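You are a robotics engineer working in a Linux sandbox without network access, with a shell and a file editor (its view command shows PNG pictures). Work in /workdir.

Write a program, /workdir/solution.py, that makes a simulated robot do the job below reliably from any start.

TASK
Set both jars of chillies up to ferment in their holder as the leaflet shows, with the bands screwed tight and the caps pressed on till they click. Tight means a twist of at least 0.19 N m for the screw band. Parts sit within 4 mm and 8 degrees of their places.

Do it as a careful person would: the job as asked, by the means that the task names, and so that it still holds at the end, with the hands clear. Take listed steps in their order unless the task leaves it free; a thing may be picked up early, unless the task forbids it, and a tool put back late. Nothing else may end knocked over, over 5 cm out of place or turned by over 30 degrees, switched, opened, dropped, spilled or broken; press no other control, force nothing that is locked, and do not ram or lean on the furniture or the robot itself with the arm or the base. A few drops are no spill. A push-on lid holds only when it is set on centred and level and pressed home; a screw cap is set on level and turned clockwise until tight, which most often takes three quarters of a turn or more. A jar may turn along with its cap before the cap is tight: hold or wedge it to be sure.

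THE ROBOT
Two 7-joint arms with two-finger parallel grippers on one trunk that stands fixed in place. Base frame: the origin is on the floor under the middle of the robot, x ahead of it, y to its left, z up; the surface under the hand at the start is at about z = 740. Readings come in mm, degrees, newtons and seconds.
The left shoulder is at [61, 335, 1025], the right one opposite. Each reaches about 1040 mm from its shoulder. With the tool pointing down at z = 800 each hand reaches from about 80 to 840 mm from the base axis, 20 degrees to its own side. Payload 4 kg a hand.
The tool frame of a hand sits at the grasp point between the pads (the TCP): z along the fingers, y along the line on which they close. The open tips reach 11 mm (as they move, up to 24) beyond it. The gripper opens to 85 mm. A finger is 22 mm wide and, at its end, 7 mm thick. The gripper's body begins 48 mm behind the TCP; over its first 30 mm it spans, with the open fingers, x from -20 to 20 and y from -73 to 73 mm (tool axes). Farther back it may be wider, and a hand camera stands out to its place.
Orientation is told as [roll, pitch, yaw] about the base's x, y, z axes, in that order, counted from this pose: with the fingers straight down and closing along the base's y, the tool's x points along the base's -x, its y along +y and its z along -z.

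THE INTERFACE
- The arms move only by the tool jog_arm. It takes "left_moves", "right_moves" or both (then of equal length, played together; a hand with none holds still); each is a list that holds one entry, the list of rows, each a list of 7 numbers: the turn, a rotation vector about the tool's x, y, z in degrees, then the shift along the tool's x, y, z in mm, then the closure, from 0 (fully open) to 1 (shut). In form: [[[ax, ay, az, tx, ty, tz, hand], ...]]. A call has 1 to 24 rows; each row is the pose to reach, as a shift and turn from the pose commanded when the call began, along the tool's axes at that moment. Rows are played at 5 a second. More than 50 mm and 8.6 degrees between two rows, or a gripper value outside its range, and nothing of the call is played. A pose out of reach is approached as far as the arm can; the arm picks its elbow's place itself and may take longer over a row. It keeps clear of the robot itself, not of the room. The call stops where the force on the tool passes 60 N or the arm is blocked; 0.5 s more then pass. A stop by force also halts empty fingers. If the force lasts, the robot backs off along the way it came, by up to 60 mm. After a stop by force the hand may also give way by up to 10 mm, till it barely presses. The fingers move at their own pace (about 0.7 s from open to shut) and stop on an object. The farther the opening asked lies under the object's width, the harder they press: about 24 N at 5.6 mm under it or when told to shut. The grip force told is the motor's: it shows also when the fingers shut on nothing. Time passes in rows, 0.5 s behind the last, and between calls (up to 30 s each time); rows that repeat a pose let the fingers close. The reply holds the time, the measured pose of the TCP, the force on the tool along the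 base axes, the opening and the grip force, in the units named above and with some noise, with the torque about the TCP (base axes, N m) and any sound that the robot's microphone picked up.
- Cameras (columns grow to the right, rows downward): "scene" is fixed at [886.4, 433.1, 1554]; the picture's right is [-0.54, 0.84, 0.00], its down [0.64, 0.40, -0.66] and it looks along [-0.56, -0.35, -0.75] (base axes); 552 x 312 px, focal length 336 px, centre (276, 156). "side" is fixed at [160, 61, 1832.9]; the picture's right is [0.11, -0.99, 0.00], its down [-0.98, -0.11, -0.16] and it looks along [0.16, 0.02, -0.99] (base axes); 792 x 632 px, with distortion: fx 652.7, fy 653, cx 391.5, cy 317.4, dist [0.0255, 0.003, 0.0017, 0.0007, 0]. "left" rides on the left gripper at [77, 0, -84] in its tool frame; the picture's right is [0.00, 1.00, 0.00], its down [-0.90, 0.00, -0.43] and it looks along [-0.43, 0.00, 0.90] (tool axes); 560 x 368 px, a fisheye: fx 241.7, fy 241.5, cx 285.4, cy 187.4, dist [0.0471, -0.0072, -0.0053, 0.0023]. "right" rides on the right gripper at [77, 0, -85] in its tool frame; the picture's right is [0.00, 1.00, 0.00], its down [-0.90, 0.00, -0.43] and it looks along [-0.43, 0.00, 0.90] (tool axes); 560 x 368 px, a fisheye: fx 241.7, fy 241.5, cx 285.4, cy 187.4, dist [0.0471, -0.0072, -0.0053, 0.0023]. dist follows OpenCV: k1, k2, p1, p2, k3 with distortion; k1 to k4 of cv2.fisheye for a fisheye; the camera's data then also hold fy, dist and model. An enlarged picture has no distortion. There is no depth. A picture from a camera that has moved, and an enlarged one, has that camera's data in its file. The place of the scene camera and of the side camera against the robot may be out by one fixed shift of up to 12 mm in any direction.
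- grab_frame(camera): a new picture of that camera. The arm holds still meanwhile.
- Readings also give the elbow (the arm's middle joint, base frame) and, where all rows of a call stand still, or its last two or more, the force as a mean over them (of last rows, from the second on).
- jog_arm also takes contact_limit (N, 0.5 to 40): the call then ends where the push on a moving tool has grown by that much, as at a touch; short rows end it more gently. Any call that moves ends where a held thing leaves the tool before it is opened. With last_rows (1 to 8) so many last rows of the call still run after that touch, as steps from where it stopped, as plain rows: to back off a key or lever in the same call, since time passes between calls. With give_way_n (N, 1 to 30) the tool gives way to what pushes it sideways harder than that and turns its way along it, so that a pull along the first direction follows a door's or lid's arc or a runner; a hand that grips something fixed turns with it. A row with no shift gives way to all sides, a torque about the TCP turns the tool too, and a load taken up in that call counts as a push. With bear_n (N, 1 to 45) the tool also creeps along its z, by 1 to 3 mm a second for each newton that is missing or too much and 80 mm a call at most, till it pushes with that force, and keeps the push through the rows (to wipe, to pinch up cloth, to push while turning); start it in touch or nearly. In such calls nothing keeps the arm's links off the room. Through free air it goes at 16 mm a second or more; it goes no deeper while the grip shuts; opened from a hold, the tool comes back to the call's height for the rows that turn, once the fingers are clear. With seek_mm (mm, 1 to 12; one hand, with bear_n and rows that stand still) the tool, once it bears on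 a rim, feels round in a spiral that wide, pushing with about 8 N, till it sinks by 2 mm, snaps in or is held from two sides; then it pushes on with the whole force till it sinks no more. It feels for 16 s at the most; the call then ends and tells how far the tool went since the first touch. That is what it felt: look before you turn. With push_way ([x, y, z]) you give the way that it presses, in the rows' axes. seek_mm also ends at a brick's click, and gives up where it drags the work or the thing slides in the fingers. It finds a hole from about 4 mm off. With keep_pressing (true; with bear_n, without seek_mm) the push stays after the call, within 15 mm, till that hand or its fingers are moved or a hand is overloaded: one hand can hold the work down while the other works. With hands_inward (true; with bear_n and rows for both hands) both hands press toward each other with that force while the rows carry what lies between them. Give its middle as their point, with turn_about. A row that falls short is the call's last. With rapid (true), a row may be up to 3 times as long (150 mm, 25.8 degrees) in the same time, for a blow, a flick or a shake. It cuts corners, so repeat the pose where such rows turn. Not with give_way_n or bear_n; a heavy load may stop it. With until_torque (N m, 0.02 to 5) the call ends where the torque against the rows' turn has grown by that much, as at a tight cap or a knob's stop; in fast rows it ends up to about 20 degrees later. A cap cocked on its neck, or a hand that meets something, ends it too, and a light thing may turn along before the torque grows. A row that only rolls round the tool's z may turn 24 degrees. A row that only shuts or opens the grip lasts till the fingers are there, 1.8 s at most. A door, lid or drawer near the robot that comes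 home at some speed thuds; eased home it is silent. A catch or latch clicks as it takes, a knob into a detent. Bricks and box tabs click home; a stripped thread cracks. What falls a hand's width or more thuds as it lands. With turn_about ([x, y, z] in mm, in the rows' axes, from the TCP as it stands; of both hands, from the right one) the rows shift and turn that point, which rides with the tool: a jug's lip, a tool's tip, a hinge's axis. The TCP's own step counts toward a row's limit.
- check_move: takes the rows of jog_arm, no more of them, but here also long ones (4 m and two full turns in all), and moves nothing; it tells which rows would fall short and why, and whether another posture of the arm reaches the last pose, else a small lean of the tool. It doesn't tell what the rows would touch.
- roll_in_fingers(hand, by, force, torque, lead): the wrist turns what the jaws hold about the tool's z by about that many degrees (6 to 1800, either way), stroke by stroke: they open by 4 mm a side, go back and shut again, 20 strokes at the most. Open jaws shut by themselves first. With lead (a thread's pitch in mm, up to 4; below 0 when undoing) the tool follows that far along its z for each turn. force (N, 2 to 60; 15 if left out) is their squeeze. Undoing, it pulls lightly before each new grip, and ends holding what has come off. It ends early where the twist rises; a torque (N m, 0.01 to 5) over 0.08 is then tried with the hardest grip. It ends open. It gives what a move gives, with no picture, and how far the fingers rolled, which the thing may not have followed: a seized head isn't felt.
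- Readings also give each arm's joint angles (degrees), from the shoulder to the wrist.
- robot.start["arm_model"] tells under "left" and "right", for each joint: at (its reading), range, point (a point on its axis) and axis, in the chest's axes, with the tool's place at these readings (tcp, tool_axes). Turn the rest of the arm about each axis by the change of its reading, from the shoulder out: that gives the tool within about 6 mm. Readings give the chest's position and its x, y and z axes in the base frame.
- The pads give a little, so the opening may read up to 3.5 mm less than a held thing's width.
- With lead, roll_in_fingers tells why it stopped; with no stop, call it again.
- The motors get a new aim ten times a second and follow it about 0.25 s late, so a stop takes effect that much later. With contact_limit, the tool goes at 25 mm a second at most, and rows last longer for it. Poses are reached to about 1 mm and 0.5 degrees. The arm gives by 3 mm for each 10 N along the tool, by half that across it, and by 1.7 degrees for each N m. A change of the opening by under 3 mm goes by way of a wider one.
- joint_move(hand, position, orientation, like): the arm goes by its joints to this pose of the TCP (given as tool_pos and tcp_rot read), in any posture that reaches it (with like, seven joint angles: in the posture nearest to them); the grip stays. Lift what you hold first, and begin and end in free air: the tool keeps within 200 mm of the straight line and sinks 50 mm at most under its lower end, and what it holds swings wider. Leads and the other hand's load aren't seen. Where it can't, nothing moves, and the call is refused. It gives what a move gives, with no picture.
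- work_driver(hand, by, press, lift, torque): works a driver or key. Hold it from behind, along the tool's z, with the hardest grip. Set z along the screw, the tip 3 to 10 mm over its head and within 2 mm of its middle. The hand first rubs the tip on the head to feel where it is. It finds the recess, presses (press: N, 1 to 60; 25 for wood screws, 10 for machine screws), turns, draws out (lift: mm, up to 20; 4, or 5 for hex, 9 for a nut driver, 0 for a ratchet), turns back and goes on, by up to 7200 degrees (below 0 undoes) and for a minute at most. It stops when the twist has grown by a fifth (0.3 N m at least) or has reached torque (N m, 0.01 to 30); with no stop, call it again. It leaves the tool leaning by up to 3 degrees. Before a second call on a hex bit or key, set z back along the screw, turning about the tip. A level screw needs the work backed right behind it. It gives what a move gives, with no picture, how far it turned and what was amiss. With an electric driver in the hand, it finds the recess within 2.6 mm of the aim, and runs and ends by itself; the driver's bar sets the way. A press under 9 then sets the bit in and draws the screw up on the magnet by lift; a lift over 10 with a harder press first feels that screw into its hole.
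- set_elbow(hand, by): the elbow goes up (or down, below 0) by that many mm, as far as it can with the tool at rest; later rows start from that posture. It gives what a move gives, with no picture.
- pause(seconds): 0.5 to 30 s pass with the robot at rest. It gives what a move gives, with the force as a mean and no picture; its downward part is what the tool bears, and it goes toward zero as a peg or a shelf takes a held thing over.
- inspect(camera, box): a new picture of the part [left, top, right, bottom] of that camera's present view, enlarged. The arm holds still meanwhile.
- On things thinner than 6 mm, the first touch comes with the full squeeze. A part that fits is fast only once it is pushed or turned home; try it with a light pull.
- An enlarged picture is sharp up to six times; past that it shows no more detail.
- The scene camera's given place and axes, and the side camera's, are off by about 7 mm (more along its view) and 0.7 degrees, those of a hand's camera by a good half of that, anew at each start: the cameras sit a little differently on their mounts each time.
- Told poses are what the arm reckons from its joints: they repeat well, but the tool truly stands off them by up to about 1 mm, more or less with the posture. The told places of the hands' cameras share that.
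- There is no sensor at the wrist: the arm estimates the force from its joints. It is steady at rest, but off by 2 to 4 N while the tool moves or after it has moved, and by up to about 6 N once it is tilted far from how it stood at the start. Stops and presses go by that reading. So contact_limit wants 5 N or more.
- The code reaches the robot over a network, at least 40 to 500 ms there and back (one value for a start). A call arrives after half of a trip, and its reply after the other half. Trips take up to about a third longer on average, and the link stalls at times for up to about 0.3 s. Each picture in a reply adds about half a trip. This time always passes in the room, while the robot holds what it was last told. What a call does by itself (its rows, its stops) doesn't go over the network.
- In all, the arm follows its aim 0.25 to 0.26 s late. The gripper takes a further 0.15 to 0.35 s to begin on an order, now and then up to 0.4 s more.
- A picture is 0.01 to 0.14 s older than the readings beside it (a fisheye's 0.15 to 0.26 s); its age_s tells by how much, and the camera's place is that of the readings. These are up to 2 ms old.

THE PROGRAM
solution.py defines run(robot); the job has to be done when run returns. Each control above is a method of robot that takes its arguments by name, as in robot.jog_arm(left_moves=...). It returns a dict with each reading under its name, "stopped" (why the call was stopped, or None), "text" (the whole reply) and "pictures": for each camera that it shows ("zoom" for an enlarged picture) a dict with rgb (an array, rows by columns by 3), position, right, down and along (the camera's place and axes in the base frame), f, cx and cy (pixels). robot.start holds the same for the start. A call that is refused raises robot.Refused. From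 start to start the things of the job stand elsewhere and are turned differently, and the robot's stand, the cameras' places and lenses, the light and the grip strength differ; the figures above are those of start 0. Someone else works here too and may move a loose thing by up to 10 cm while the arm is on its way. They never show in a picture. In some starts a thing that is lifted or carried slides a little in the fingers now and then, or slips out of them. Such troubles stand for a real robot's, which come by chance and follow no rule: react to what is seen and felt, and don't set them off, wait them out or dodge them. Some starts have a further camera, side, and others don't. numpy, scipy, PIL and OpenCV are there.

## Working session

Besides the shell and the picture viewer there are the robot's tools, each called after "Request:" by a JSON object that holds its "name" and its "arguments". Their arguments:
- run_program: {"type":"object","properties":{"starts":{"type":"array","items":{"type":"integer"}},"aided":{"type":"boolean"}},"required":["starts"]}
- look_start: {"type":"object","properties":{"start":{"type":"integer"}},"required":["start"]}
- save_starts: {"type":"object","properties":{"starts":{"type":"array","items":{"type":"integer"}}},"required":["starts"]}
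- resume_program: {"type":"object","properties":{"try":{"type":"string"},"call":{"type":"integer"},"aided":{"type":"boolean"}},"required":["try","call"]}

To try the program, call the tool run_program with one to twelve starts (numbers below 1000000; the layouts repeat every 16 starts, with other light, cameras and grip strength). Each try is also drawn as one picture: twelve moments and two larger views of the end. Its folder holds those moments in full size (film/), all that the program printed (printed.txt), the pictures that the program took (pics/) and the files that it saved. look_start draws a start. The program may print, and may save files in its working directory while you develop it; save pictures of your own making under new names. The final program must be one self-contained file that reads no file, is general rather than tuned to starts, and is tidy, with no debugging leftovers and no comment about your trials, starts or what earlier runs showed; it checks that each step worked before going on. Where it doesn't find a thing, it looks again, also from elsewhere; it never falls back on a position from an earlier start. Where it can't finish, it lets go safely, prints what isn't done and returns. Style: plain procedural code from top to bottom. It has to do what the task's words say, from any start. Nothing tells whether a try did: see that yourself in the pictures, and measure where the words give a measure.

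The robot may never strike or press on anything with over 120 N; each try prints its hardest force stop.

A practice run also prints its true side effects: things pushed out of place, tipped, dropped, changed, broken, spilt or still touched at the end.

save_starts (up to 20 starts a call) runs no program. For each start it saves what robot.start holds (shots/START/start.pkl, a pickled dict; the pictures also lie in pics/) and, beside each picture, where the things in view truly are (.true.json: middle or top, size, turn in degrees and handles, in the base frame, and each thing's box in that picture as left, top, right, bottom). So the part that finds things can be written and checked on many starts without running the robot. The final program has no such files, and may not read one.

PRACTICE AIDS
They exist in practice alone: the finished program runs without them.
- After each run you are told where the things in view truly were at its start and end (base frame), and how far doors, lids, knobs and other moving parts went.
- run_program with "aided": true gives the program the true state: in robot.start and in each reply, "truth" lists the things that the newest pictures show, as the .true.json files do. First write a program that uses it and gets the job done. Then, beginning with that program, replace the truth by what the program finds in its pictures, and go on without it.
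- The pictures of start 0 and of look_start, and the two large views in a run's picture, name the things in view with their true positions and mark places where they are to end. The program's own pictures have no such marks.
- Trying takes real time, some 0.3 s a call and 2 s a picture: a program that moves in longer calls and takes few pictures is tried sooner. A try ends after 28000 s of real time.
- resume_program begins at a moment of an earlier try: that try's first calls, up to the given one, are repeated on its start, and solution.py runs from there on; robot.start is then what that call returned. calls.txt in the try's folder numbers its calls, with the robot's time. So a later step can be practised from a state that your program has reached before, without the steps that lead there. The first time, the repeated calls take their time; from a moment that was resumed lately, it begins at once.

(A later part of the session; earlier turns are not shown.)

```bash
cd /workdir && cat dev/d_task.py
```

```text
# ---------------------------------------------------------------- looking round

# Views of the board from either end: ahead of its middle, towards the hand's side, and the camera's side.
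SURVEYS = [[(0, 100, 1), (0, 300, 1)], [(-90, 330, -1), (90, 150, -1)], [(70, 380, 1), (-70, 30, -1)]]


def high_views(arm):
    places = ((450, 100), (500, -80), (450, 280), (330, 60))
    return [pose_of([x, y * arm['sign'], 1100], -180 + 90 * arm['sign']) for x, y in places]


def find_holder(arm, poses):
    """Seeks the holder from one pose of the hand after another."""
    for pose in poses:
        move(arm, within_reach(arm, pose), step=30, hold=2, rough=True)
        pic = snapshot(arm, np.r_[pose[0] + 50, pose[1], HOLDER_Z], 400)
        if arm['held']:
            hide(pic, surface(carried(arm)))
        holder = seek_holder(pic)
        if holder is not None:
            return holder
    raise Mishap('the holder is not to be seen')


def calibrate(arm, world):
    """Takes the camera's mounting error and its white from views of the holder."""
    views = [(-90, 330, 20), (-90, 225, 20), (-180, 225, 20), (-270, 225, 20), (-270, 330, 20)]
    centre, pics = on_holder(world['holder'], [0, 0, 0]), {}
    for view in sorted(views, key=lambda v: -arm['sign'] * possible_yaw(arm, centre, v[0])):
        pose = view_pose(arm, centre, *view)
        move(arm, pose if pics else raised(arm, pose, arm['goal'][2]), pose, hold=2, rough=True)
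        pics[view] = snapshot(arm, centre, 125)
    mount, holder, quality = fit_holder(list(pics.values()), world['holder'], 24, mount_free=True)
    if quality < .4:
        raise Mishap("the holder's edges do not show")
    patch = on_holder(holder, circle(15, 0, 20)[0])[None]
    white = np.mean([np.median(sample(pic['image'], project(remounted(pic, mount), patch))[0], 0)
                     for pic in pics.values()], 0)
    arm.update(mount=mount, white=200 * white / white[1])
    world['holder'] = holder


def read_labels(arm, world):
    """The two stacks to be built, each with its side of the holder and its jar."""
    front = on_holder(world['holder'], [-HOLDER_HALF[0], 0, -15])
    for length, slant in ((290, 28), (330, 38), (270, 20)):
        travel(arm, world, view_pose(arm, front, 0, length, slant))
        votes = red_side(snapshot(arm, front, 110), world['holder'])
        if abs(votes) > .1:
            side = np.sign(votes)
            return [dict(side=side * sign, jar=jar, parts=[], undone=[], clicked=False)
                    for sign, jar in ((1, 'red jar'), (-1, 'green jar'))]
    raise Mishap("the holder's labels cannot be read")


def still_loose(world):
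    """How many parts of each kind are not yet in place."""
    placed = [part['kind'] for part in stacked(world)]
    counts = {'red jar': 1, 'green jar': 1, **dict.fromkeys(ON_EACH_JAR, 2)}
    return {kind: n - placed.count(kind) for kind, n in counts.items() if n > placed.count(kind)}


def of_kind(parts, kind):
    return [part for part in parts if part['kind'] == kind]


def lacking(world, kind):
    return len(of_kind(world['loose'], kind)) < still_loose(world).get(kind, 0)


def may_lie(world, kind):
    """Whether a part of this kind is to be sought on its side too; weights and lids lie so only after a fall."""
    return kind == 'cup' or kind in OVERTURNED and bool(stacked(world))


def forget(world, part):
    world['loose'] = [other for other in world['loose'] if not overlap(other, part)]


def remember(world, part):
    """Lists a part as loose. If that makes one too many, a near one was moved here or the least clear is not real."""
    forget(world, part)
    world['loose'].append(part)
    world['fixtures'] = world['fixtures'][beside(world['fixtures'], part, 6) | (world['fixtures'][:, 3] > 5)]
    same = of_kind(world['loose'], part['kind'])
    if len(same) > still_loose(world)[part['kind']]:
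        forget(world, min(same, key=lambda other: other['score'] - (0 < distance(other, part) < 120)))


def sure_score(part):
    return SURE_SCORES['overturned' if part.get('overturned') else part['kind']]


def is_news(world, part, certainty):
    """Whether a fit is this sure, and no part that is known to be there explains it."""
    rivals = [other for other in world['loose'] if overlap(other, part)]
    return (part['score'] > certainty * sure_score(part)
            and all(part['score'] > other['score'] and part['kind'] != other['kind'] for other in rivals))


def measure(arm, world, guess):
    """An enlarged picture of the place where a part should be, and the part's best fit in it."""
    kind, grid = guess['kind'], plan_grid(middle(guess), (45, 45), 1.5)
    pic = snapshot(arm, middle(guess), 26 + height(kind) / 2 + radius(kind) / 2)
    if not off_holder(world['holder'], guess['pos'], -10):
        return pic, fit([pic], guess, 4)
    found = [fit_on_ground(pic, world, guess)] + detect(pic, world, kind, grid)
    if may_lie(world, kind) and best_of(found)['score'] < .85:
        found += detect(pic, world, kind, grid, lying=True)
    return pic, best_of(found)


def look_round(arm, world, point, half):
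    """Seeks parts around a point that are not known to be there, and makes sure of each in an enlarged picture."""
    pic, grid = snapshot(arm, point, 400), plan_grid(point, half, 2)
    guesses = [guess for kind in still_loose(world) for guess in detect(pic, world, kind, grid)]
    for kind in still_loose(world):
        if may_lie(world, kind) and lacking(world, kind):
            guesses += detect(pic, world, kind, grid, lying=True)
    for guess in sorted(guesses, key=lambda guess: -guess['score']):
        if is_news(world, guess, .8 if lacking(world, guess['kind']) else 1.15):
            seen = measure(arm, world, guess)[1]
            if is_news(world, seen, 1):
                remember(world, seen)


def go_to_view(arm, world, view):
    """Takes the camera high over the board; returns the point that it looks at."""
    ahead, aside, camera_side = view
    point = on_holder(world['holder'], [ahead - 50, arm['sign'] * aside, -25])
    if arm['goal'][2] < 1000:
        move(arm, raised(arm, arm['goal'], 1000), rough=True)
    arm['opening'] = 85
    move(arm, view_pose(arm, point, -90 * arm['sign'] * camera_side, 420, 13), hold=2, rough=True)
    return point


def survey(arms, world, kinds):
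    """Looks over the board, from one viewpoint after another, till all parts of these kinds are found."""
    for views in SURVEYS:
        for arm in sorted(arms, key=lambda arm: arm['parked']):
            for view in views:
                if not any(lacking(world, kind) for kind in kinds):
                    return
                make_way(arms, arm)
                look_round(arm, world, go_to_view(arm, world, view), (320, 230))


def get_bearings(arms):
    """Calibrates both cameras, and finds the holder, the board, the leaflet and the parts."""
    make_way(arms, arms[0])
    holder, pics = find_holder(arms[0], high_views(arms[0])), []
    world = dict(holder=holder, fixtures=np.empty((0, 4)), loose=[], stacks=[], failed=[])
    for arm in arms:
        make_way(arms, arm)
        calibrate(arm, world)
        world['stacks'] = world['stacks'] or read_labels(arm, world)
        pics += [snapshot(arm, go_to_view(arm, world, view), 400) for view in SURVEYS[0]]
    grid = plan_grid(world['holder'], (360, 560), 2)
    world.update(board=find_board(pics, grid), leaflet=find_leaflet(pics, grid, world['holder']))
    survey(arms, world, still_loose(world))
    world['fixtures'] = find_fixtures(pics, grid, world)
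    return world


# ---------------------------------------------------------------- taking a part

def grasp_options(arm, part):
    """Poses (cost, pose) that put the pads on either side of the part, whatever stands in the way."""
    (width, level), slope = shape_of(part)['grip'], tilt(part)
    if part.get('overturned'):
        holds, pitches = [(level, 8), (level, 4)], {slope - lean: .04 * (50 - lean) for lean in (50, 40, 30, 15)}
    elif slope > 60:
        holds = [(share * height(part['kind']), sink) for sink in (8, 4) for share in (.8, .62)]
        pitches = {pitch: .04 * pitch for pitch in (40, 50, 60, 75, 90)}
    else:
        holds, pitches = [(level, 0), (level, -3)], {0: 0, 10: 1.5, 20: 3}
        pitches.update({pitch: .04 * pitch for pitch in (slope / 2, slope) if slope > 5})
    for spin in bearing(part['axis']) * (slope > 5) + np.arange(0, 360, 90 if slope > 60 else 15):
        for pitch in {sign * p for p in pitches for sign in (-1, 1)}:
            frame = turn(lean_to(part['axis'])) @ turn(spin * UP) @ DOWN @ turn([0, pitch, 0])
            for rank, (level, sink) in enumerate(holds):
                pos = part['pos'] + level * part['axis'] - (fingertip(width) - sink) * frame[:, 2]
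                pose = pose_from(pos, frame, easy_yaw(arm, pos))
                lean, twist = np.linalg.norm(pose[4:]), abs(pose[3] - easy_yaw(arm, pos))
                if lean < 52 and twist < YAW_RANGE:
                    yield .6 * rank + pitches[abs(pitch)] + .01 * lean + .002 * abs(pose[3] - arm['goal'][3]), pose


def backed_off(pose, part, gap):
    """The grasp drawn back along the fingers till their tips are this far from the part."""
    along = frame_of(pose)[:, 2]
    depth = ((surface(part) - pose[:3]) @ along).min()
    return shifted(pose, (depth - gap - fingertip(shape_of(part)['grip'][0])) * along)


def hover_pose(arm, pose, part):
    return raised(arm, backed_off(pose, part, 45), 858)


def plan_grasp(arm, world, part):
    """The best grasp that is clear and in reach, and the opening for it; None if there is none."""
    width, cloud = shape_of(part)['grip'][0], obstacles(world, but=part)
    floor = plan_grid(middle(part), (100, 100), 4).reshape(-1, 3)
    floor[:, 2] = ground(world['board'] + [0, 0, 2], floor)
    cloud = np.vstack([cloud[np.hypot(*(cloud[:, :2] - part['pos'][:2]).T) < 260], with_margin(floor, 1.5)])
    options = []
    for cost, pose in grasp_options(arm, part):
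        effort = strain(arm, world, shifted(pose, 10 * UP))
        if effort < 1:
            cost += 2 * effort + sum(2 for other in world['failed'] if np.abs(pose - other).max() < 20)
            for extra, penalty in ((18, 0), (8, 1)):
                share = min(room(cloud, pose, width + extra, width), 1)
                if share > .1:
                    options.append((cost + penalty + 6 * (1 - share), pose, width + extra))
    refused = []
    for _, pose, opening in sorted(options, key=lambda option: option[0]):
        if len(refused) < 14 and all(np.abs(pose - other)[3:].max() > 4 for other in refused):
            if reachable(arm, route(arm, world, hover_pose(arm, pose, part)) + [pose]):
                return pose, opening
            refused.append(pose)
    return None


def grounded(world, part):
    """A part that stands flat on the ground, with its height and axis made exact."""
    if tilt(part) < 4 and abs(hover_gap(world['board'], part)) < 4:
        part = dict(part, axis=UP)
        return dict(part, pos=part['pos'] - hover_gap(world['board'], part) * UP)
    return part


def look_closely(arm, world, part):
    """Notes what stands around a part now, and returns a picture of the part and its pose in it."""
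    pic, seen = measure(arm, world, part)
    forget(world, part)
    needed = max(GOOD_SCORE, .8 * sure_score(seen) * off_holder(world['holder'], part['pos'], -10))
    there = seen['score'] > needed and (distance(seen, part) < 12 or is_news(world, seen, 1))
    if there:
        seen = fit([pic], seen, 1.3, (30, 3, 10))
        remember(world, dict(seen, score=1))
    look_round(arm, world, middle(part), (140, 140))
    if not there:
        raise Elsewhere(f"the {part['kind']} is not where it was")
    return pic, seen


def flipped(part):
    return dict(part, pos=top(part), axis=-part['axis'])


def closed_end(arm, world, bell):
    """The way a lying bell's closed end points: its open end shows dark."""
    brightness = []
    for guess in (bell, flipped(bell)):
        travel(arm, world, view_pose(arm, guess['pos'], bearing(guess['axis']), 220, 27))
        pic = snapshot(arm, middle(guess), 45)
        guess = fit([pic], slide(pic, guess, 6), 3, (30, 3, 5))
        end, side = (circle(2.5, 0, 12)[0] @ turn(lean_to(guess['axis'])).T + centre
                     for centre in (guess['pos'] + 3 * UP, middle(guess) + 8 * UP))
        values = sample(pic['image'][..., 0], project(pic, np.array([end, side]))).mean(1)
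        brightness.append(values[0] / max(values[1], .01))
    return bell['axis'] * (1 if brightness[0] < brightness[1] else -1)


def approach(arm, world, part):
    """Hovers over a part till it is measured from where it will be taken; returns the picture, part and grasp."""
    pic, way = None, None
    for looks in range(4):
        if part['kind'] == 'bell' and tilt(part) > 60:
            way = closed_end(arm, world, part) if way is None else way
            part = part if part['axis'] @ way > 0 else flipped(part)
        grasp = plan_grasp(arm, world, grounded(world, part))
        if grasp:
            arm.update(grasp=grasp[0], opening=min(grasp[1], 85))
            hover = hover_pose(arm, grasp[0], part)
        elif pic:
            break
        else:
            hover = view_pose(arm, top(part), arm['goal'][3], 220, 22)
        arrived = pic and np.abs(hover - arm['goal']).max() < 12
        if not arrived:
            travel(arm, world, hover)
        if arrived or looks == 3:
            return pic, part, grasp[0]
        pic, part = look_closely(arm, world, part)
    raise Mishap(f"no clear grasp of the {part['kind']} was found")


def take(arm, world, part):
    kind = part['kind']
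    first_pic, part, grasp = approach(arm, world, part)
    planned = grounded(world, part)
    move(arm, backed_off(grasp, part, 12), step=25, hold=2)
    pic = snapshot(arm, middle(part), 20 + height(kind) / 2 + radius(kind) / 2)
    part = grounded(world, fit([first_pic, pic], part, 2, (30, 3, 10)))
    if fit([pic], part, 1.3)['edges'] < .3:
        raise Elsewhere(f'the {kind} has been moved')
    width, level = shape_of(part)['grip']
    grasp = shifted(grasp, part['pos'] - planned['pos'] + level * (part['axis'] - planned['axis']))
    move(arm, backed_off(grasp, part, 8), grasp, step=5, contact_limit=8)
    if np.linalg.norm((arm['pose'] - grasp)[:3]) > 3:
        raise Mishap(f'the fingers met something beside the {kind}')
    opening = arm['opening']
    set_fingers(arm, 0)
    if abs(arm['width'] + .7 - width) > 3.5:
        set_fingers(arm, opening)
        raise Mishap(f'the fingers did not close on the {kind}')
    held = in_hand(arm, part)
    arm['held'] = dict(held, pos=held['pos'] - [0, (held['pos'] + level * held['axis'])[1], 0])
    forget(world, part)
    move(arm, shifted(arm['goal'], 30 * UP), step=15)


# ---------------------------------------------------------------- putting it in place

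# The parts that are let down loose into a mouth, and how far off its middle they may stay.
< truncated lines 319-442 >
...PES[kind]['seat']
    if kind not in LET_DOWN:
        return seat + 3.5 if kind == 'band' else seat
    pose = upright_pose(arm, np.zeros(3), yaw)
    lowest = min((pose[:3] + frame_of(pose) @ [x, 0, fingertip(arm['width'])])[2] for x in (-11, 11))
    return max(seat, stack_top(stack) + (-6 if kind == 'weight' else 3) - lowest)


def lower(arm, level):
    """Lowers the held part till its foot is at this level or it touches."""
    for limit in (6, 7):
        reply = move(arm, shifted(arm['goal'], (level - carried(arm)['pos'][2]) * UP), step=3, contact_limit=limit)
        if not reply['stopped'] or carried(arm)['pos'][2] - level < 5:
            break


def pushing(arm, force, inwards=0.0):
    """Options of a move that presses down; aimed inwards, it makes up for the arm's bending outwards."""
    way = unit(-UP - inwards * heading(bearing(arm['pose'][:3] - arm['shoulder'])))
    return dict(bear_n=force, push_way=(way @ frame_of(arm['goal'])).tolist())


def press_till_click(arm, forces):
    for force in forces:
        move(arm, hold=3, **pushing(arm, force, .2))
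        if arm['clicked']:
            return True
    return False


def let_go(arm):
    shape, arm['held'] = shape_of(arm['held']), None
    set_fingers(arm, shape['grip'][0] + (5 if shape is SHAPES['weight'] else 14))
    move(arm, shifted(arm['goal'], 35 * UP), step=12)


def insert(arm, stack, foot, yaw):
    """Lowers the held part onto the stack; True, with the part let go, if it went to its seat."""
    kind = arm['held']['kind']
    move(arm, upright_pose(arm, foot + 5 * UP, yaw), step=15)
    level, leeway = release_height(arm, stack, yaw), 8 if kind == stack['jar'] else 2.5
    arm['clicked'], pressed = False, kind not in (*LET_DOWN, 'band')
    lower(arm, level - 3 if pressed else level)
    if kind == 'cap':
        stack['clicked'] = press_till_click(arm, (10, 19))
    elif pressed:
        for options in (dict(hold=9), dict(hold=2, seek_mm=3)):
            if carried(arm)['pos'][2] > level + leeway:
                move(arm, **options, **pushing(arm, 12))
    if kind == 'cap' or carried(arm)['pos'][2] < level + leeway:
        let_go(arm)
        return True
    move(arm, shifted(arm['goal'], 25 * UP), step=12)
    return False


def put(arm, world, stack):
    """Puts the held part onto the stack and lets go; returns where it should be now."""
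    kind = arm['held']['kind']
    for nudge in ((0, 0), (0, 0), (0, 0), (1, 0), (-1, 0), (0, 1), (0, -1)):
        bring_near(arm, world, stack)
        measure_held(arm)
        target = sight_target(arm, world, stack)
        if target is None:
            continue
        foot = np.r_[target + nudge, stack_top(stack)]
        yaw = placing_yaw(arm, world, foot)
        travel(arm, world, upright_pose(arm, foot + 25 * UP, yaw))
        try:
            if not insert(arm, stack, foot, yaw):
                continue
        except Elsewhere as trouble:
            print(f"{stack['jar']}: {trouble}, right over its place")
            move(arm, shifted(arm['goal'], 35 * UP), step=12)
        return seated(kind, foot, POCKET_FLOOR_Z + SHAPES[kind]['seat'])
    raise Mishap(f'the {kind} does not go into its place')


def set_down(arm, world, near=None):
    """Stands the held part on the free spot of the board that is nearest to a place, or else to the hand."""
    (spots, space), near = free_spots(world), arm['pose'][:3] if near is None else near
    crowding, stretch = np.maximum(85 - space, 0), np.maximum(span(arm, spots) - 630, 0)
    foot = spots[np.argmin(np.hypot(*(spots - near)[:, :2].T) + 20 * (crowding + stretch))]
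    yaw = placing_yaw(arm, world, foot + 10 * UP)
    travel(arm, world, upright_pose(arm, foot + 25 * UP, yaw))
    measure_held(arm)
    move(arm, upright_pose(arm, foot + 10 * UP, yaw), step=10)
    lower(arm, BOARD_Z - 3)
    remember(world, dict(seated(arm['held']['kind'], carried(arm)['pos'], BOARD_Z), score=1))
    let_go(arm)


def put_back(arm, world):
    """Lays the held part down where and as it was taken."""
    travel(arm, world, shifted(arm['grasp'], 25 * UP))
    move(arm, arm['grasp'], step=3, contact_limit=6)
    remember(world, dict(carried(arm), score=1))
    let_go(arm)


def look_at_placed(arm, world, part):
    """The best fit of a part that was just put in place; if that is unclear or tipped, other sides are seen too.

    A tipped or raised pose can have much the same outline as the seated one, so it has to fit clearly better.
    """
    best = dict(part, score=0)
    for yaw, slant in ((arm['goal'][3], 22), (-100, 28), (-260, 28)):
        travel(arm, world, view_pose(arm, top(part), yaw, 185 if part['kind'] == 'weight' else 165, slant))
        pic = snapshot(arm, middle(part), 22 + height(part['kind']) / 2 + radius(part['kind']) / 2)
        jar = 'jar' in part['kind']
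        guesses = [fit([pic], part, 3, (30, .1, .2) if jar else (30, 3, 4))]
        if guesses[0]['score'] < .9 and not jar:
            guesses += [fit([pic], slide(pic, dict(part, pos=part['pos'] + z * UP), 9), 4) for z in (0, 5, 10)]
        best = max([best] + guesses, key=lambda guess: guess['score'] * (1 if sits_right(guess, part) else .88))
        if best['score'] > sure_score(part) and tilt(best) < 7:
            break
    return best


def sits_right(part, meant):
    shift = part['pos'] - meant['pos']
    return np.hypot(*shift[:2]) < 4 and abs(shift[2]) < 3.5 and tilt(part) < 7


# ---------------------------------------------------------------- bands and caps

BAND_SCREWED_DOWN = 89.5
# The push (N) on the band's top and the twist (N m) that ends the turn, try by try; 0.19 N m count as tight.
TIGHTENINGS = [(32, .3), (38, .35), (38, .3), (42, .27), (42, .25), (42, .25)]


def roll(arm, by, swing=15, **options):
    return move(arm, arm['goal'] + pose_of([0, 0, 0], by), swing=swing, **options)


def screw_down(arm, band, strokes):
    """Turns the band by its side, in strokes of 255 degrees; two bring it nearly to its seat."""
    width, level = SHAPES['band']['grip']
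    yaw, arm['opening'] = easy_yaw(arm, band['pos']) + 127, width + 16
    for stroke in range(strokes):
        foot = np.r_[band['pos'][:2], max(band['pos'][2] - 2.9 * stroke, POCKET_FLOOR_Z + BAND_SCREWED_DOWN)]
        grasp = pose_of(foot + (level + fingertip(width)) * UP, yaw)
        move(arm, shifted(np.r_[grasp[:3], arm['goal'][3], 0, 0, 0], 25 * UP), step=20)
        roll(arm, yaw - arm['goal'][3])
        move(arm, grasp, step=8, hold=1)
        set_fingers(arm, 0)
        if abs(arm['width'] - width) > 4:
            set_fingers(arm, width + 16)
            raise Mishap('the fingers did not close on the band')
        roll(arm, -255, swing=11, bear_n=8)
        set_fingers(arm, width + 16)
    move(arm, shifted(arm['goal'], 35 * UP), step=12)


def touch_top(arm, point, opening, yaw, pitch=0):
    """Sets the fingertips onto a point from above; with the hand pitched, only their lower edge."""
    arm['opening'] = opening
    pose = pose_of(point, yaw, pitch * heading(yaw + 90))
    pose = shifted(pose, frame_of(pose) @ [11 * np.sign(pitch), 0, -fingertip(opening)])
    move(arm, shifted(np.r_[pose[:3], arm['goal'][3:]], 30 * UP), shifted(pose, 30 * UP), hold=2)
    move(arm, shifted(pose, 8 * UP), step=10)
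    move(arm, shifted(pose, -4 * UP), step=3, contact_limit=6)


def lift_off(arm, inwards):
    move(arm, hold=2, **pushing(arm, 3, inwards))
    move(arm, shifted(arm['goal'], 35 * UP), step=10)


def tighten(arm, band):
    """Turns the band by its top, pressing so hard that the jar is wedged on the pocket's floor.

    Returns True when the twist has ended the turn twice running, or more often if the band has hardly turned.
    """
    stops, turned = 0, 0
    for force, twist in TIGHTENINGS:
        by = max(95 - turned, 30)
        yaw = easy_yaw(arm, band['pos']) + by / 2
        touch_top(arm, top(band), 36, yaw)
        move(arm, hold=3, **pushing(arm, force, .4))
        reply = roll(arm, -by, swing=4, until_torque=twist, **pushing(arm, force, .4))
        turned += yaw - arm['pose'][3]
        lift_off(arm, .4)
        stops = stops + 1 if 'torque' in (reply['stopped'] or '') else 0
        if stops >= (2 if turned > 50 else 4):
            return True
    return False


def draw_to_middle(arm, part, meant):
    """Draws a weight or a bell to the middle of the mouth that it lies in, with the fingertips pressed onto it."""
    shift = (meant['pos'] - part['pos']) * [1, 1, 0]
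    if part['kind'] == 'bell':
        touch_top(arm, top(part) + shift / 2, 0, -180, pitch=30)
    else:
        touch_top(arm, top(part), 0, arm['goal'][3])
    move(arm, hold=2, **pushing(arm, 6))
    move(arm, shifted(arm['goal'], shift), step=1, hold=2, **pushing(arm, 6))
    lift_off(arm, 0)


def press_home(arm, cap):
    arm['clicked'] = False
    touch_top(arm, top(cap), 10, arm['goal'][3])
    clicked = press_till_click(arm, (20, 32))
    lift_off(arm, .2)
    return clicked


# ---------------------------------------------------------------- the job

def ranked_arms(arms, part, place):
    """The arms that reach the part, first the one that has least to stretch to it and to its place."""
    able = [arm for arm in arms if span(arm, part['pos']) < 700] or arms
    return sorted(able, key=lambda arm: max(span(arm, part['pos']), span(arm, place), 520) + 20 * arm['parked'])


def fetch_and_put(arms, arm, world, stack, part):
    """One try at bringing a loose part onto the stack."""
    kind, place = part['kind'], pocket(world, stack)
    take(arm, world, part)
    if arm['held'].get('overturned'):
        set_down(arm, world)
        raise Elsewhere(f'the {kind} had fallen over and is stood up on the board')
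    if span(arm, place) > 680:
        set_down(arm, world, place)
        raise Elsewhere(f'the {kind} is handed over by way of the board')
    meant = put(arm, world, stack)
    seen = look_at_placed(arm, world, meant)
    if seen['score'] < GOOD_SCORE:
        survey(arms, world, [kind])
        make_way(arms, arm)
        if not lacking(world, kind):
            raise Mishap(f'the {kind} fell beside its place')
        stack['undone'].append(f'the {kind} could not be seen in its place')
        seen = meant
    elif kind == 'cap' and not stack['clicked'] and tilt(seen) < 10:
        stack['clicked'] = press_home(arm, seen)
        seen = look_at_placed(arm, world, meant)
    elif kind in LET_DOWN:
        for _ in range(3):
            if distance(seen, meant) > PLAY and top(seen)[2] < stack_top(stack):
                draw_to_middle(arm, seen, meant)
                seen = look_at_placed(arm, world, meant)
    if not sits_right(seen, meant):
        sunk = kind in LET_DOWN and top(seen)[2] < stack_top(stack) + 3
        if not sunk and not stack['clicked']:
            remember(world, dict(seen, score=1))
            raise Mishap(f'the {kind} sits askew')
        stack['undone'].append(f'the {kind} does not sit quite right and cannot be taken out again')
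    stack['parts'].append(seated(kind, seen['pos'], meant['pos'][2]))


def recover(arm, world):
    """Gets the hand free after a mishap; what it holds is stood on the board, put back, or let down where it is."""
    for way_out in (set_down, put_back, set_down):
        try:
            move(arm, raised(arm, arm['goal'], min(arm['goal'][2] + 40, 1000)), step=15, rough=True)
            if arm['held']:
                way_out(arm, world)
            return
        except (Mishap, arm['robot'].Refused) as trouble:
            print(f'While getting clear: {trouble}')
    if arm['held']:
        lower(arm, TABLE_Z)
        let_go(arm)


def add_part(arms, world, stack, kind):
    """Brings the next part onto a stack, trying again after a mishap; returns the arm that did it, or None."""
    world['failed'] = []
    for _ in range(12):
        arm = min(arms, key=lambda arm: arm['parked'])
        try:
            survey(arms, world, [kind])
            parts = sorted(of_kind(world['loose'], kind), key=lambda part: -stack['side'] * part['pos'][1])
            parts = [part for part in parts if part['pos'][2] > BOARD_Z + 10 and tilt(part) < 60] or parts
            choices = [(arm, part) for part in parts for arm in ranked_arms(arms, part, pocket(world, stack))]
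            if not choices:
                return None
            arm, part = choices[len(world['failed']) // 2 % len(choices)]
            make_way(arms, arm)
            fetch_and_put(arms, arm, world, stack, part)
            return arm
        except (Mishap, arm['robot'].Refused) as trouble:
            print(f"{stack['jar']}: {trouble}")
            if not isinstance(trouble, Elsewhere):
                world['failed'].append(arm['grasp'])
            recover(arm, world)
    return None


def close_band(arm, world, stack):
    """Screws the stack's band down and tight; True if it is."""
    band = stack['parts'][-1]
    meant = seated('band', band['pos'], POCKET_FLOOR_Z + BAND_SCREWED_DOWN)
    for strokes in (2, 1, 1):
        try:
            screw_down(arm, band, strokes)
            seen = look_at_placed(arm, world, meant)
            band = dict(seen, axis=UP) if seen['score'] > GOOD_SCORE else meant
            if sits_right(seen, meant) and tighten(arm, band):
                stack['parts'][-1] = seated('band', band['pos'], meant['pos'][2])
                return True
        except (Mishap, arm['robot'].Refused) as trouble:
            print(f"{stack['jar']}: {trouble}")
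            recover(arm, world)
    return False


def assemble(arms, world):
    """Works through the leaflet's steps, each for both jars; returns what is left undone."""
    stacks = sorted(world['stacks'], key=lambda stack: stack['side'])
    for step in ['jar'] + ON_EACH_JAR:
        for stack in list(stacks):
            arm = add_part(arms, world, stack, stack['jar'] if step == 'jar' else step)
            if arm is None:
                stack['undone'].append(f'the {step} and all after it are not in place')
                stacks = [other for other in stacks if other is not stack]
            elif step == 'band' and not close_band(arm, world, stack):
                stack['undone'].append('the band may not be tight')
            elif step == 'cap' and not stack['clicked']:
                stack['undone'].append('the cap was not heard to click')
        stacks.reverse()
    return [f"{stack['jar']}: {what}" for stack in world['stacks'] for what in stack['undone']]


def run(robot):
    arms = [new_arm(robot, 'left'), new_arm(robot, 'right')]
    try:
        undone = assemble(arms, get_bearings(arms))
    except (Mishap, robot.Refused) as trouble:
        undone = [f'the jars are not set up: {trouble}']
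    for arm in arms:
        try:
            park(arm)
        except (Mishap, robot.Refused) as trouble:
            print(f'While getting clear: {trouble}')
    print('Not done: ' + '; '.join(undone) if undone else 'Both jars are set up.')
```

```bash
cd /workdir && sed -n 315,445p dev/d_task.py
```

```text
# ---------------------------------------------------------------- putting it in place

# The parts that are let down loose into a mouth, and how far off its middle they may stay.
LET_DOWN, PLAY = ('weight', 'bell'), 1.5


def pocket(world, stack):
    return on_holder(world['holder'], [0, stack['side'] * POCKET_OFFSET, POCKET_FLOOR_Z - HOLDER_Z])


def seated(kind, place, level):
    return dict(kind=kind, pos=np.r_[place[:2], level], axis=UP)


def stack_top(stack):
    return max([HOLDER_Z] + [top(part)[2] for part in stack['parts']])


def measure_held(arm):
    """Looks at how the part lies in the fingers, where it may have slid or tipped."""
    part, frame = carried(arm), frame_of(arm['pose'])
    pic = snapshot(arm, middle(part), 20 + height(part['kind']) / 2 + radius(part['kind']) / 2)
    pads = part['pos'] + shape_of(part)['grip'][1] * part['axis']
    best = fit([pic], part, 2, (10, 3, 1.5))
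    for slid, tipped in [(s, t) for t in (0, -8, 8, -16, 16) for s in (0, 4, 8)] * int(best['edges'] < .75):
        tip = turn(tipped * frame[:, 1])
        guess = dict(part, pos=pads + tip @ (part['pos'] - pads) - slid * UP, axis=tip @ part['axis'])
        guess = fit([pic], slide(pic, guess, 4.5), 3, (10, 10, 10))
        best = guess if guess['edges'] > best['edges'] + .05 else best
    if best['edges'] > .5:
        arm['held'] = in_hand(arm, best)


def holder_stayed(arm, world, stack):
    """Fits the holder anew, seen past the held part. If it has been shifted, it is sought and the stacks follow."""
    before = world['holder']
    pic = snapshot(arm, on_holder(before, [0, stack['side'] * 30, 0]), 130)
    for part in [carried(arm)] + stacked(world):
        hide(pic, surface(part))
    _, holder, quality = fit_holder([pic], before, 10)
    if quality < .85:
        holder = find_holder(arm, [arm['goal'], shifted(arm['goal'], [-40, 0, 110])] + high_views(arm))
    world['holder'] = holder
    if np.abs(holder - before).max() < 3:
        return True
    for each in world['stacks']:
        each['parts'] = [seated(part['kind'], pocket(world, each), part['pos'][2]) for part in each['parts']]
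    return False


def sight_target(arm, world, stack):
    """The middle (x, y) of what is to take the held part; None if the holder has been shifted."""
    below = {'band': 'lid', 'cup': 'lid', 'bell': 'cup', 'cap': 'cup'}.get(arm['held']['kind'])
    if below:
        part = of_kind(stack['parts'], below)[0]
        pic = snapshot(arm, top(part), 40)
        hide(pic, surface(carried(arm)))
        seen = fit([pic], dict(part, kind='grommet') if below == 'lid' else part, 3, (30, .5, 1))
        if seen['score'] > GOOD_SCORE:
            return top(seen)[:2]
    if not holder_stayed(arm, world, stack):
        return None
    return top(part)[:2] if below == 'cup' else pocket(world, stack)[:2]


def free_spots(world):
    """Spots all over the board, and how far each is from the nearest thing."""
    spots = plan_grid(world['holder'], (200, 360), 10).reshape(-1, 3) + BOARD_Z * UP
    spots = spots[(spots[:, :2] @ world['board'][:, :2].T - world['board'][:, 2]).max(1) < -35]
    return spots, cKDTree(obstacles(world)[:, :2]).query(spots[:, :2])[0]


def spot_by_pocket(arm, world, stack):
    """A spot on the near side of the pocket, such that a jar on its way there and on is over little but the board."""
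    things, spots = cKDTree(obstacles(world)[:, :2]), free_spots(world)[0]
    spots, cost = spots[spots[:, 0] < world['holder'][0] + 20], 0
    for end, weight in ((carried(arm)['pos'], .03), (pocket(world, stack), .3)):
        over_things = things.query(np.linspace(end, spots, 20)[..., :2])[0] < radius(stack['jar']) + 5
        cost += np.hypot(*(spots - end)[:, :2].T) * (weight + over_things.mean(0))
    cost += 1000 * ((things.query(spots[:, :2])[0] < radius(stack['jar']) + 12) | (span(arm, spots) > 660))
    return spots[np.argmin(cost + 1000 * (np.hypot(*(spots - pocket(world, stack))[:, :2].T) > 130))]


def bring_near(arm, world, stack):
    """Takes the held part to where the camera sees past it to its place; a jar goes low and round the other parts."""
    near = pocket(world, stack) - [38, 0, 0]
    if arm['held']['kind'] == stack['jar']:
        near = spot_by_pocket(arm, world, stack)
        travel(arm, world, within_reach(arm, pose_of([near[0], near[1], arm['goal'][2]], -180)))
    view = pose_of([near[0], near[1], 0], -180)
    lowest = min(surface(carried(arm, view))[:, 2].min(), -fingertip(arm['width']))
    travel(arm, world, within_reach(arm, shifted(view, (stack_top(stack) + 38 - lowest) * UP)))


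def upright_pose(arm, foot, yaw):
    """The hand's pose that stands the held part upright with its foot here; an overturned one goes most of the way."""
    pose = pose_of([0, 0, 0], yaw)
    lean = -lean_to(carried(arm, pose)['axis'])
    pose[4:] = unit(lean) * min(np.linalg.norm(lean), 40) if arm['held'].get('overturned') else lean
    part = carried(arm, pose)
    return shifted(pose, foot - [*part['pos'][:2], surface(part)[:, 2].min()])


def placing_yaw(arm, world, foot):
    """A yaw at which the hand, leaning as the held part needs, is clear and in reach."""
    if np.linalg.norm(upright_pose(arm, foot, 0)[4:]) < 10:
        return arm['goal'][3]
    cloud, easy, options = obstacles(world), easy_yaw(arm, foot), []
    for yaw in easy + np.arange(-180, 181, 20):
        pose = upright_pose(arm, foot + 8 * UP, yaw)
        share, effort = min(room(cloud, pose, arm['width'] + 14, arm['width']), 1), strain(arm, world, pose)
        if share > .2 and effort < 1:
            stretch = abs(np.linalg.norm(wrist_offset(arm, pose)) - 520)
            options.append((stretch + .5 * abs(yaw - easy) + 200 * effort - 400 * share, pose))
    for _, pose in sorted(options, key=lambda option: option[0]):
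        if reachable(arm, route(arm, world, pose) + [shifted(pose, -25 * UP)]):
            return pose[3]
    raise Mishap(f"the {arm['held']['kind']} cannot be turned upright")


def release_height(arm, stack, yaw):
    """How low the held part's foot is to go: to its seat, or till the fingers near the mouth it drops into.

    A band stops just short and settles by itself, so that the thread does not jolt the jar and shift the weight.
    """
    kind = arm['held']['kind']
    seat = POCKET_FLOOR_Z + SHAPES[kind]['seat']
    if kind not in LET_DOWN:
        return seat + 3.5 if kind == 'band' else seat
    pose = upright_pose(arm, np.zeros(3), yaw)
```

```bash
cd /workdir && for s in 209 215; do echo == $s; grep -n -i -E "cap" runs/044_start$s/log.txt | cut -c1-230 | tail -32; done
```

```text
== 209
28:  44   86.9   MEAS cap 0.99 tilt 1 -> e 0.96 c 1.00 cap [ 395.6 -198.2  750.3] tilt 0.5 score 0.96 | err [ 0.6 -0.2  0.3] tilt 0 yaw -56.0
33:  49   86.9   MEAS cap 0.87 tilt 28 -> e 0.97 c 1.00 cap [309.1 137.9 749.6] tilt 27.5 score 0.94 | err [ 1.3 -1.1  0.9] tilt 27 yaw -61.0
58:  72  129.2       cap [ 395.6 -198.2  750.3] tilt 0.5 score 0.96 | err [ 0.6 -0.2  0.3] tilt 0 yaw -56.0
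63:  72  129.2       cap [309.1 137.9 749.6] tilt 27.5 score 0.94 | err [ 1.3 -1.1  0.9] tilt 27 yaw -61.0
448: 403  671.1 ===== green jar cap
451: 406  675.0   MEAS cap 0.96 tilt 1 -> e 0.99 c 1.00 cap [ 395.1 -197.8  750.7] tilt 1.0 score 0.99 | err [0.  0.2 0.7] tilt 0 yaw -56.0
453: 407  675.0   CLOSE cap [ 395.1 -197.8  750.7] tilt 1.1 score 0.99 | err [0.  0.2 0.7] tilt 0 yaw -56.0 cpu 0.2
461: 415  686.5   HELD cap [483.1 -44.7 970.6] tilt 0.9 score 1.00 | err [0.  0.3 0.6] tilt 0 yaw -56.0 tool [-0.3  0.1 24.6] [-0.8  0.4]
471: 424  698.5   PLACED cap [520.3 -45.5 922.1] tilt 1.1 score 1.00 | err [ 0.1 -0.5  0.1] tilt 0 yaw -56.0 shift [-0.1 -0.2  0.1]
472: 424  698.5 ===== red jar cap
477: 429  708.8   MEAS cap 0.94 tilt 27 -> e 0.99 c 1.00 cap [308.4 139.4 749.9] tilt 27.0 score 0.96 | err [1.7 0.5 1.3] tilt 26 yaw -60.0
479: 430  708.8   CLOSE cap [308.4 139.4 750.1] tilt 27.0 score 0.99 | err [1.7 0.4 1.5] tilt 26 yaw -60.0 cpu 0.3
487: 438  720.9   HELD cap [486.   67.1 974.7] tilt 13.9 score 1.00 | err [1.6 0.1 1.5] tilt 13 yaw -28.0 tool [ 1.7 -0.5 24.1] [-13.6   0.8]
498: 449  737.0   PLACED cap [521.3  66.  922.9] tilt 1.2 score 0.98 | err [1.4 0.9 0.9] tilt 0 yaw 82.0 shift [-0.1  0.3  0.9]
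== 215
29:  45   91.0   MEAS cap 0.97 tilt 0 -> e 0.97 c 1.00 cap [ 319.1 -334.6  750.1] tilt 1.1 score 0.97 | err [1.  0.3 0.1] tilt 0 yaw -70.0
39:  55  103.6   MEAS cap 0.74 tilt 0 -> e 0.54 c 1.00 cap [ 599.9 -548.7  739.8] tilt 2.1 score 0.54 | err [ 281.8 -213.9  -10.2] tilt 0 yaw -70.0
49:  65  114.9   MEAS cap 0.91 tilt 0 -> e 0.97 c 1.00 cap [420.3 286.9 749.4] tilt 1.0 score 0.97 | err [ 1.3 -0.  -0.6] tilt 0 yaw -154.0
57:  70  121.7       cap [ 319.1 -334.6  750.1] tilt 1.1 score 0.97 | err [1.  0.3 0.1] tilt 0 yaw -70.0
66:  70  121.7       cap [420.3 286.9 749.4] tilt 1.0 score 0.97 | err [ 1.3 -0.  -0.6] tilt 0 yaw -154.0
453: 411  711.5 ===== green jar cap
456: 414  716.3   MEAS cap 0.97 tilt 1 -> e 1.00 c 1.00 cap [ 318.8 -334.6  750.3] tilt 1.0 score 1.00 | err [0.8 0.4 0.3] tilt 0 yaw -70.0
458: 415  716.3   CLOSE cap [ 318.7 -334.6  750.3] tilt 1.1 score 1.00 | err [0.8 0.4 0.3] tilt 0 yaw -70.0 cpu 0.3
466: 424  732.9   HELD cap [484.9 -94.2 973.6] tilt 10.3 score 0.97 | err [0.9 0.8 0.5] tilt 12 yaw 137.0 tool [ 0.6 -0.4 27.1] [10.5  0.6]
476: 434  747.1   PLACED cap [520.7 -94.3 922. ] tilt 1.2 score 0.99 | err [0.6 0.6 0. ] tilt 0 yaw 165.0 shift [-0.3 -0.1  0. ]
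477: 434  747.1 ===== red jar cap
482: 439  756.4   MEAS cap 0.97 tilt 1 -> e 1.00 c 1.00 cap [420.5 287.2 750.4] tilt 1.0 score 1.00 | err [1.4 0.2 0.4] tilt 0 yaw -154.0
484: 440  756.4   CLOSE cap [420.5 287.2 750.4] tilt 1.0 score 1.00 | err [1.4 0.2 0.4] tilt 0 yaw -154.0 cpu 0.2
492: 448  770.0   HELD cap [484.2  15.1 969.5] tilt 0.8 score 1.00 | err [2.2 0.1 0.5] tilt 0 yaw -124.0 tool [ 0.8  0.2 24.6] [-0.7 -0.1]
502: 457  782.9   PLACED cap [522.4  15.9 921.7] tilt 1.0 score 0.99 | err [ 1.3  0.9 -0.3] tilt 0 yaw -129.0 shift [-0.4 -0.  -0.3]
```

```bash
cd /workdir && sed -n 472,502p runs/044_start209/log.txt | cut -c1-240; echo; sed -n 453,477p runs/044_start215/log.txt | cut -c1-240; echo; cat runs/043_start209/printed.txt; echo; cat runs/043_start215/printed.txt
```

```text
 424  698.5 ===== red jar cap
 425  702.0    mv r [ 430.  -318.4 1080.4 -180.    -0.3   -0.1] e [0.  1.6 0.4] F [0.0, -0.9, -0.8] Tz 0.07 w 52.9 {'rough': True}  
 426  703.5    mv r [ 429.9 -469.  1080.1 -179.9    0.1    0.1] e [-0.1  1.   0.1] F [-0.7, -0.5, -0.2] Tz 0.02 w 52.9 {'rough': True}  
 427  703.5   grasp (array([ 301.7,  135.4,  773.8, -209.7,    6.5,  -15.6,    0. ]), 57) cpu 0.3
 428  708.8    mv l [ 285.7  129.1  857.9 -209.8    6.6  -15.4] e [-0.4  0.3 -0.1] F [1.4, -0.5, 0.2] Tz 0.03 w 57.1   
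 429  708.8   MEAS cap 0.94 tilt 27 -> e 0.99 c 1.00 cap [308.4 139.4 749.9] tilt 27.0 score 0.96 | err [1.7 0.5 1.3] tilt 26 yaw -60.0
 430  708.8   loose 1 of 1 cpu 0.1
 430  708.8   CLOSE cap [308.4 139.4 750.1] tilt 27.0 score 0.99 | err [1.7 0.4 1.5] tilt 26 yaw -60.0 cpu 0.3
 431  708.8   grasp (array([ 301.1,  136.9,  774.3, -209.6,    6.5,  -15.4,    0. ]), 57) cpu 0.2
 432  711.5    mv l [ 294.7  134.6  798.5 -209.8    6.7  -15.4] e [0.2 0.5 0.1] F [-0.1, -0.3, 0.1] Tz 0.06 w 57.1   
 434  713.9    mv l [ 300.5  136.7  774.5 -209.8    6.7  -15.4] e [-0.6 -0.1 -0.1] F [0.7, -0.7, 0.8] Tz 0.05 w 57.1 {'contact_limit': 8}  
 435  716.1    mv l [ 300.8  137.1  774.9 -209.6    6.4  -15.2] e  F [0.1, 0.6, -0.9] Tz -0.03 w 38.9   
 436  717.2    mv l [ 300.4  137.   805.4 -209.6    6.4  -15.2] e [-0.5  0.3  0.9] F [0.1, -0.2, -1.3] Tz -0.02 w 38.9   
 437  720.9    mv l [ 484.2   66.8  998.7 -180.1   -0.3   -0.2] e [ 0.8  1.1 -0.6] F [0.6, 0.5, -0.3] Tz 0.09 w 38.9   
 437  720.9   prior [ 1.1  0.  25.7] [-13.4  -0.1]
 438  720.9   HELD cap [486.   67.1 974.7] tilt 13.9 score 1.00 | err [1.6 0.1 1.5] tilt 13 yaw -28.0 tool [ 1.7 -0.5 24.1] [-13.6   0.8]
 439  720.9   TARGET [521.4  65.7] pocket [521.4  65.7]
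 441  726.3    mv l [520.6  70.2 979.5 -70.4 -12.7  -5.2] e [ 0.4  0.7 -0.3] F [0.6, -0.1, -1.3] Tz -0.13 w 38.9   
 442  727.3    mv l [520.   70.4 959.5 -70.4 -12.6  -5.2] e [-0.2  0.9 -0.3] F [0.6, -0.2, 0.7] Tz -0.01 w 38.9   
 443  728.9    mv l [520.6  69.5 955.6 -70.4 -12.6  -5.2] e [ 0.4 -0.  12.5] F [0.4, 1.3, 0.5] Tz -0.09 w 38.9 {'contact_limit': 6} stopped in row 5 (left hand): the force on the tool changed by as much 
 444  730.4    mv l [520.3  69.8 955.  -70.4 -12.6  -5.2] e [-0.3  0.3 12.2] F [1.0, 0.1, 0.5] Tz -0.11 w 39.2 {'contact_limit': 7} stopped in row 4 (left hand): the force on the tool changed by as much 
 444  730.4   LOWER above 12.2 foot [521.5  66.  169.2]
 445  731.9    mv l [519.2  70.8 946.6 -70.4 -12.9  -5.6] e  F [2.2, 0.4, 4.7] Tz -0.14 w 38.9 {'bear_n': 10}  ['heard: snap']
 446  733.8    mv l [519.1  70.9 946.6 -70.4 -12.9  -5.6] e  F [2.7, 0.4, 1.8] Tz -0.17 w 53.2   
 447  735.1    mv l [518.1  70.8 979.4 -70.3 -12.5  -5.2] e [-1.1  0.  -2.2] F [-0.1, 0.7, -0.9] Tz -0.2 w 53.2   
 448  737.0    mv l [ 526.4   51.6 1002.1  -69.9   -0.1   -0. ] e [-0.1  0.2 -0.4] F [-0.2, 1.4, 0.3] Tz -0.05 w 53.2   
 449  737.0   PLACED cap [521.3  66.  922.9] tilt 1.2 score 0.98 | err [1.4 0.9 0.9] tilt 0 yaw 82.0 shift [-0.1  0.3  0.9]
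 450  740.5    mv l [ 430.7  319.7 1079.5  -69.9   -0.2   -0.1] e [ 0.7 -0.3 -0.5] F [-0.6, 0.7, -0.2] Tz -0.05 w 53.2 {'rough': True}  
 451  742.0    mv l [ 430.3  469.9 1079.   -70.3   -0.4   -0. ] e [ 0.3 -0.1 -1. ] F [1.9, 0.5, 0.1] Tz -0.12 w 53.2 {'rough': True}  
 451  742.0 PRINT Both jars are set up.

 411  711.5 ===== green jar cap
 412  711.5   grasp (array([ 323. , -336.8,  778.1,  -30. ,    5. ,    8.7,   -0. ]), 57) cpu 0.2
 413  716.3    mv r [ 331.1 -340.8  857.8  -29.9    5.3    8.7] e [-0.   0.7 -0.2] F [2.3, 0.9, 0.8] Tz 0.2 w 57.6   
 414  716.3   MEAS cap 0.97 tilt 1 -> e 1.00 c 1.00 cap [ 318.8 -334.6  750.3] tilt 1.0 score 1.00 | err [0.8 0.4 0.3] tilt 0 yaw -70.0
 415  716.3   loose 2 of 2 cpu 0.1
 415  716.3   CLOSE cap [ 318.7 -334.6  750.3] tilt 1.1 score 1.00 | err [0.8 0.4 0.3] tilt 0 yaw -70.0 cpu 0.3
 416  716.3   grasp (array([ 322.6, -336.8,  778.1,  -30. ,    5. ,    8.7,   -0. ]), 57) cpu 0.2
 417  719.6    mv r [ 325.8 -338.2  799.1  -30.     5.     8.7] e [0.1 0.4 0.2] F [2.0, 0.5, 1.0] Tz 0.18 w 57.6   
 419  722.1    mv r [ 322.2 -337.1  778.   -30.     5.     8.7] e [-0.3 -0.3 -0.1] F [0.8, 0.1, 0.5] Tz 0.2 w 57.6 {'contact_limit': 8}  
 420  724.3    mv r [ 322.  -337.1  778.1  -30.     5.     8.7] e  F [1.4, -0.8, 0.7] Tz 0.17 w 38.8   
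 421  725.5    mv r [ 322.6 -336.8  807.6  -30.     5.     8.7] e [ 0.2  0.1 -0.5] F [1.2, -0.5, -0.1] Tz 0.24 w 38.8   
 423  732.9    mv r [ 484.2  -94.6 1000.7 -179.7    0.    -0.2] e [ 0.4 -0.1 -0. ] F [1.4, -1.7, 0.0] Tz 0.05 w 38.8   
 423  732.9   prior [-0.8  0.  28.4] [ 9.9 -0. ]
 424  732.9   HELD cap [484.9 -94.2 973.6] tilt 10.3 score 0.97 | err [0.9 0.8 0.5] tilt 12 yaw 137.0 tool [ 0.6 -0.4 27.1] [10.5  0.6]
 425  732.9   TARGET [521.1 -94.2] pocket [521.8 -94.5]
 427  736.7    mv r [ 516.3  -97.   982.9 -152.5    4.3   -9.4] e [ 0.1 -0.1  0.3] F [1.5, -0.4, -0.6] Tz 0.23 w 38.8   
 428  737.9    mv r [ 515.9  -97.   962.2 -152.5    4.3   -9.3] e [-0.3 -0.1 -0.4] F [0.9, -0.7, -0.1] Tz 0.01 w 38.8   
 429  740.2    mv r [ 517.1  -96.9  949.6 -152.6    4.4   -9.7] e [1.  0.  3.8] F [0.8, 0.4, 1.0] Tz 0.21 w 38.8 {'contact_limit': 6} stopped in row 6 (right hand): the force on the tool changed by as muc ['heard: snap']
 429  740.2   LOWER above 4.0 foot [522.  -94.2 161. ]
 430  741.8    mv r [ 516.3  -96.9  949.3 -152.6    4.5  -10.3] e  F [1.4, -0.2, 10.0] Tz 0.18 w 38.8 {'bear_n': 10}  
 431  743.8    mv r [ 516.1  -97.1  949.5 -152.5    4.6  -10.3] e  F [1.4, -1.0, 1.6] Tz 0.18 w 53.2   
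 432  745.2    mv r [ 515.5  -97.9  978.9 -152.5    4.3   -9.8] e [-0.8 -1.  -5.4] F [0.6, 0.1, -0.8] Tz 0.15 w 53.2   
 433  747.1    mv r [ 507.7 -100.9 1002.5 -152.6   -0.1    0.4] e [0.1 0.3 0. ] F [1.2, 0.0, 1.0] Tz 0.13 w 53.2   
 434  747.1   PLACED cap [520.7 -94.3 922. ] tilt 1.2 score 0.99 | err [0.6 0.6 0. ] tilt 0 yaw 165.0 shift [-0.3 -0.1  0. ]
 434  747.1 ===== red jar cap

red jar: the cap sits askew
red jar: the cap sits askew
red jar: the fingers did not close on the cap
red jar: the cap is not where it was
red jar: no clear grasp of the cap was found
red jar: the cap sits askew
red jar: the cap sits askew
red jar: the cap sits askew
red jar: the cap is not where it was
red jar: the cap sits askew
red jar: the cap sits askew
red jar: the cap sits askew
Not done: red jar: the cap and all after it are not in place

green jar: the cap fell beside its place
green jar: the cap sits askew
green jar: the cap sits askew
green jar: the cap sits askew
Not done: green jar: the cap was not heard to click
```

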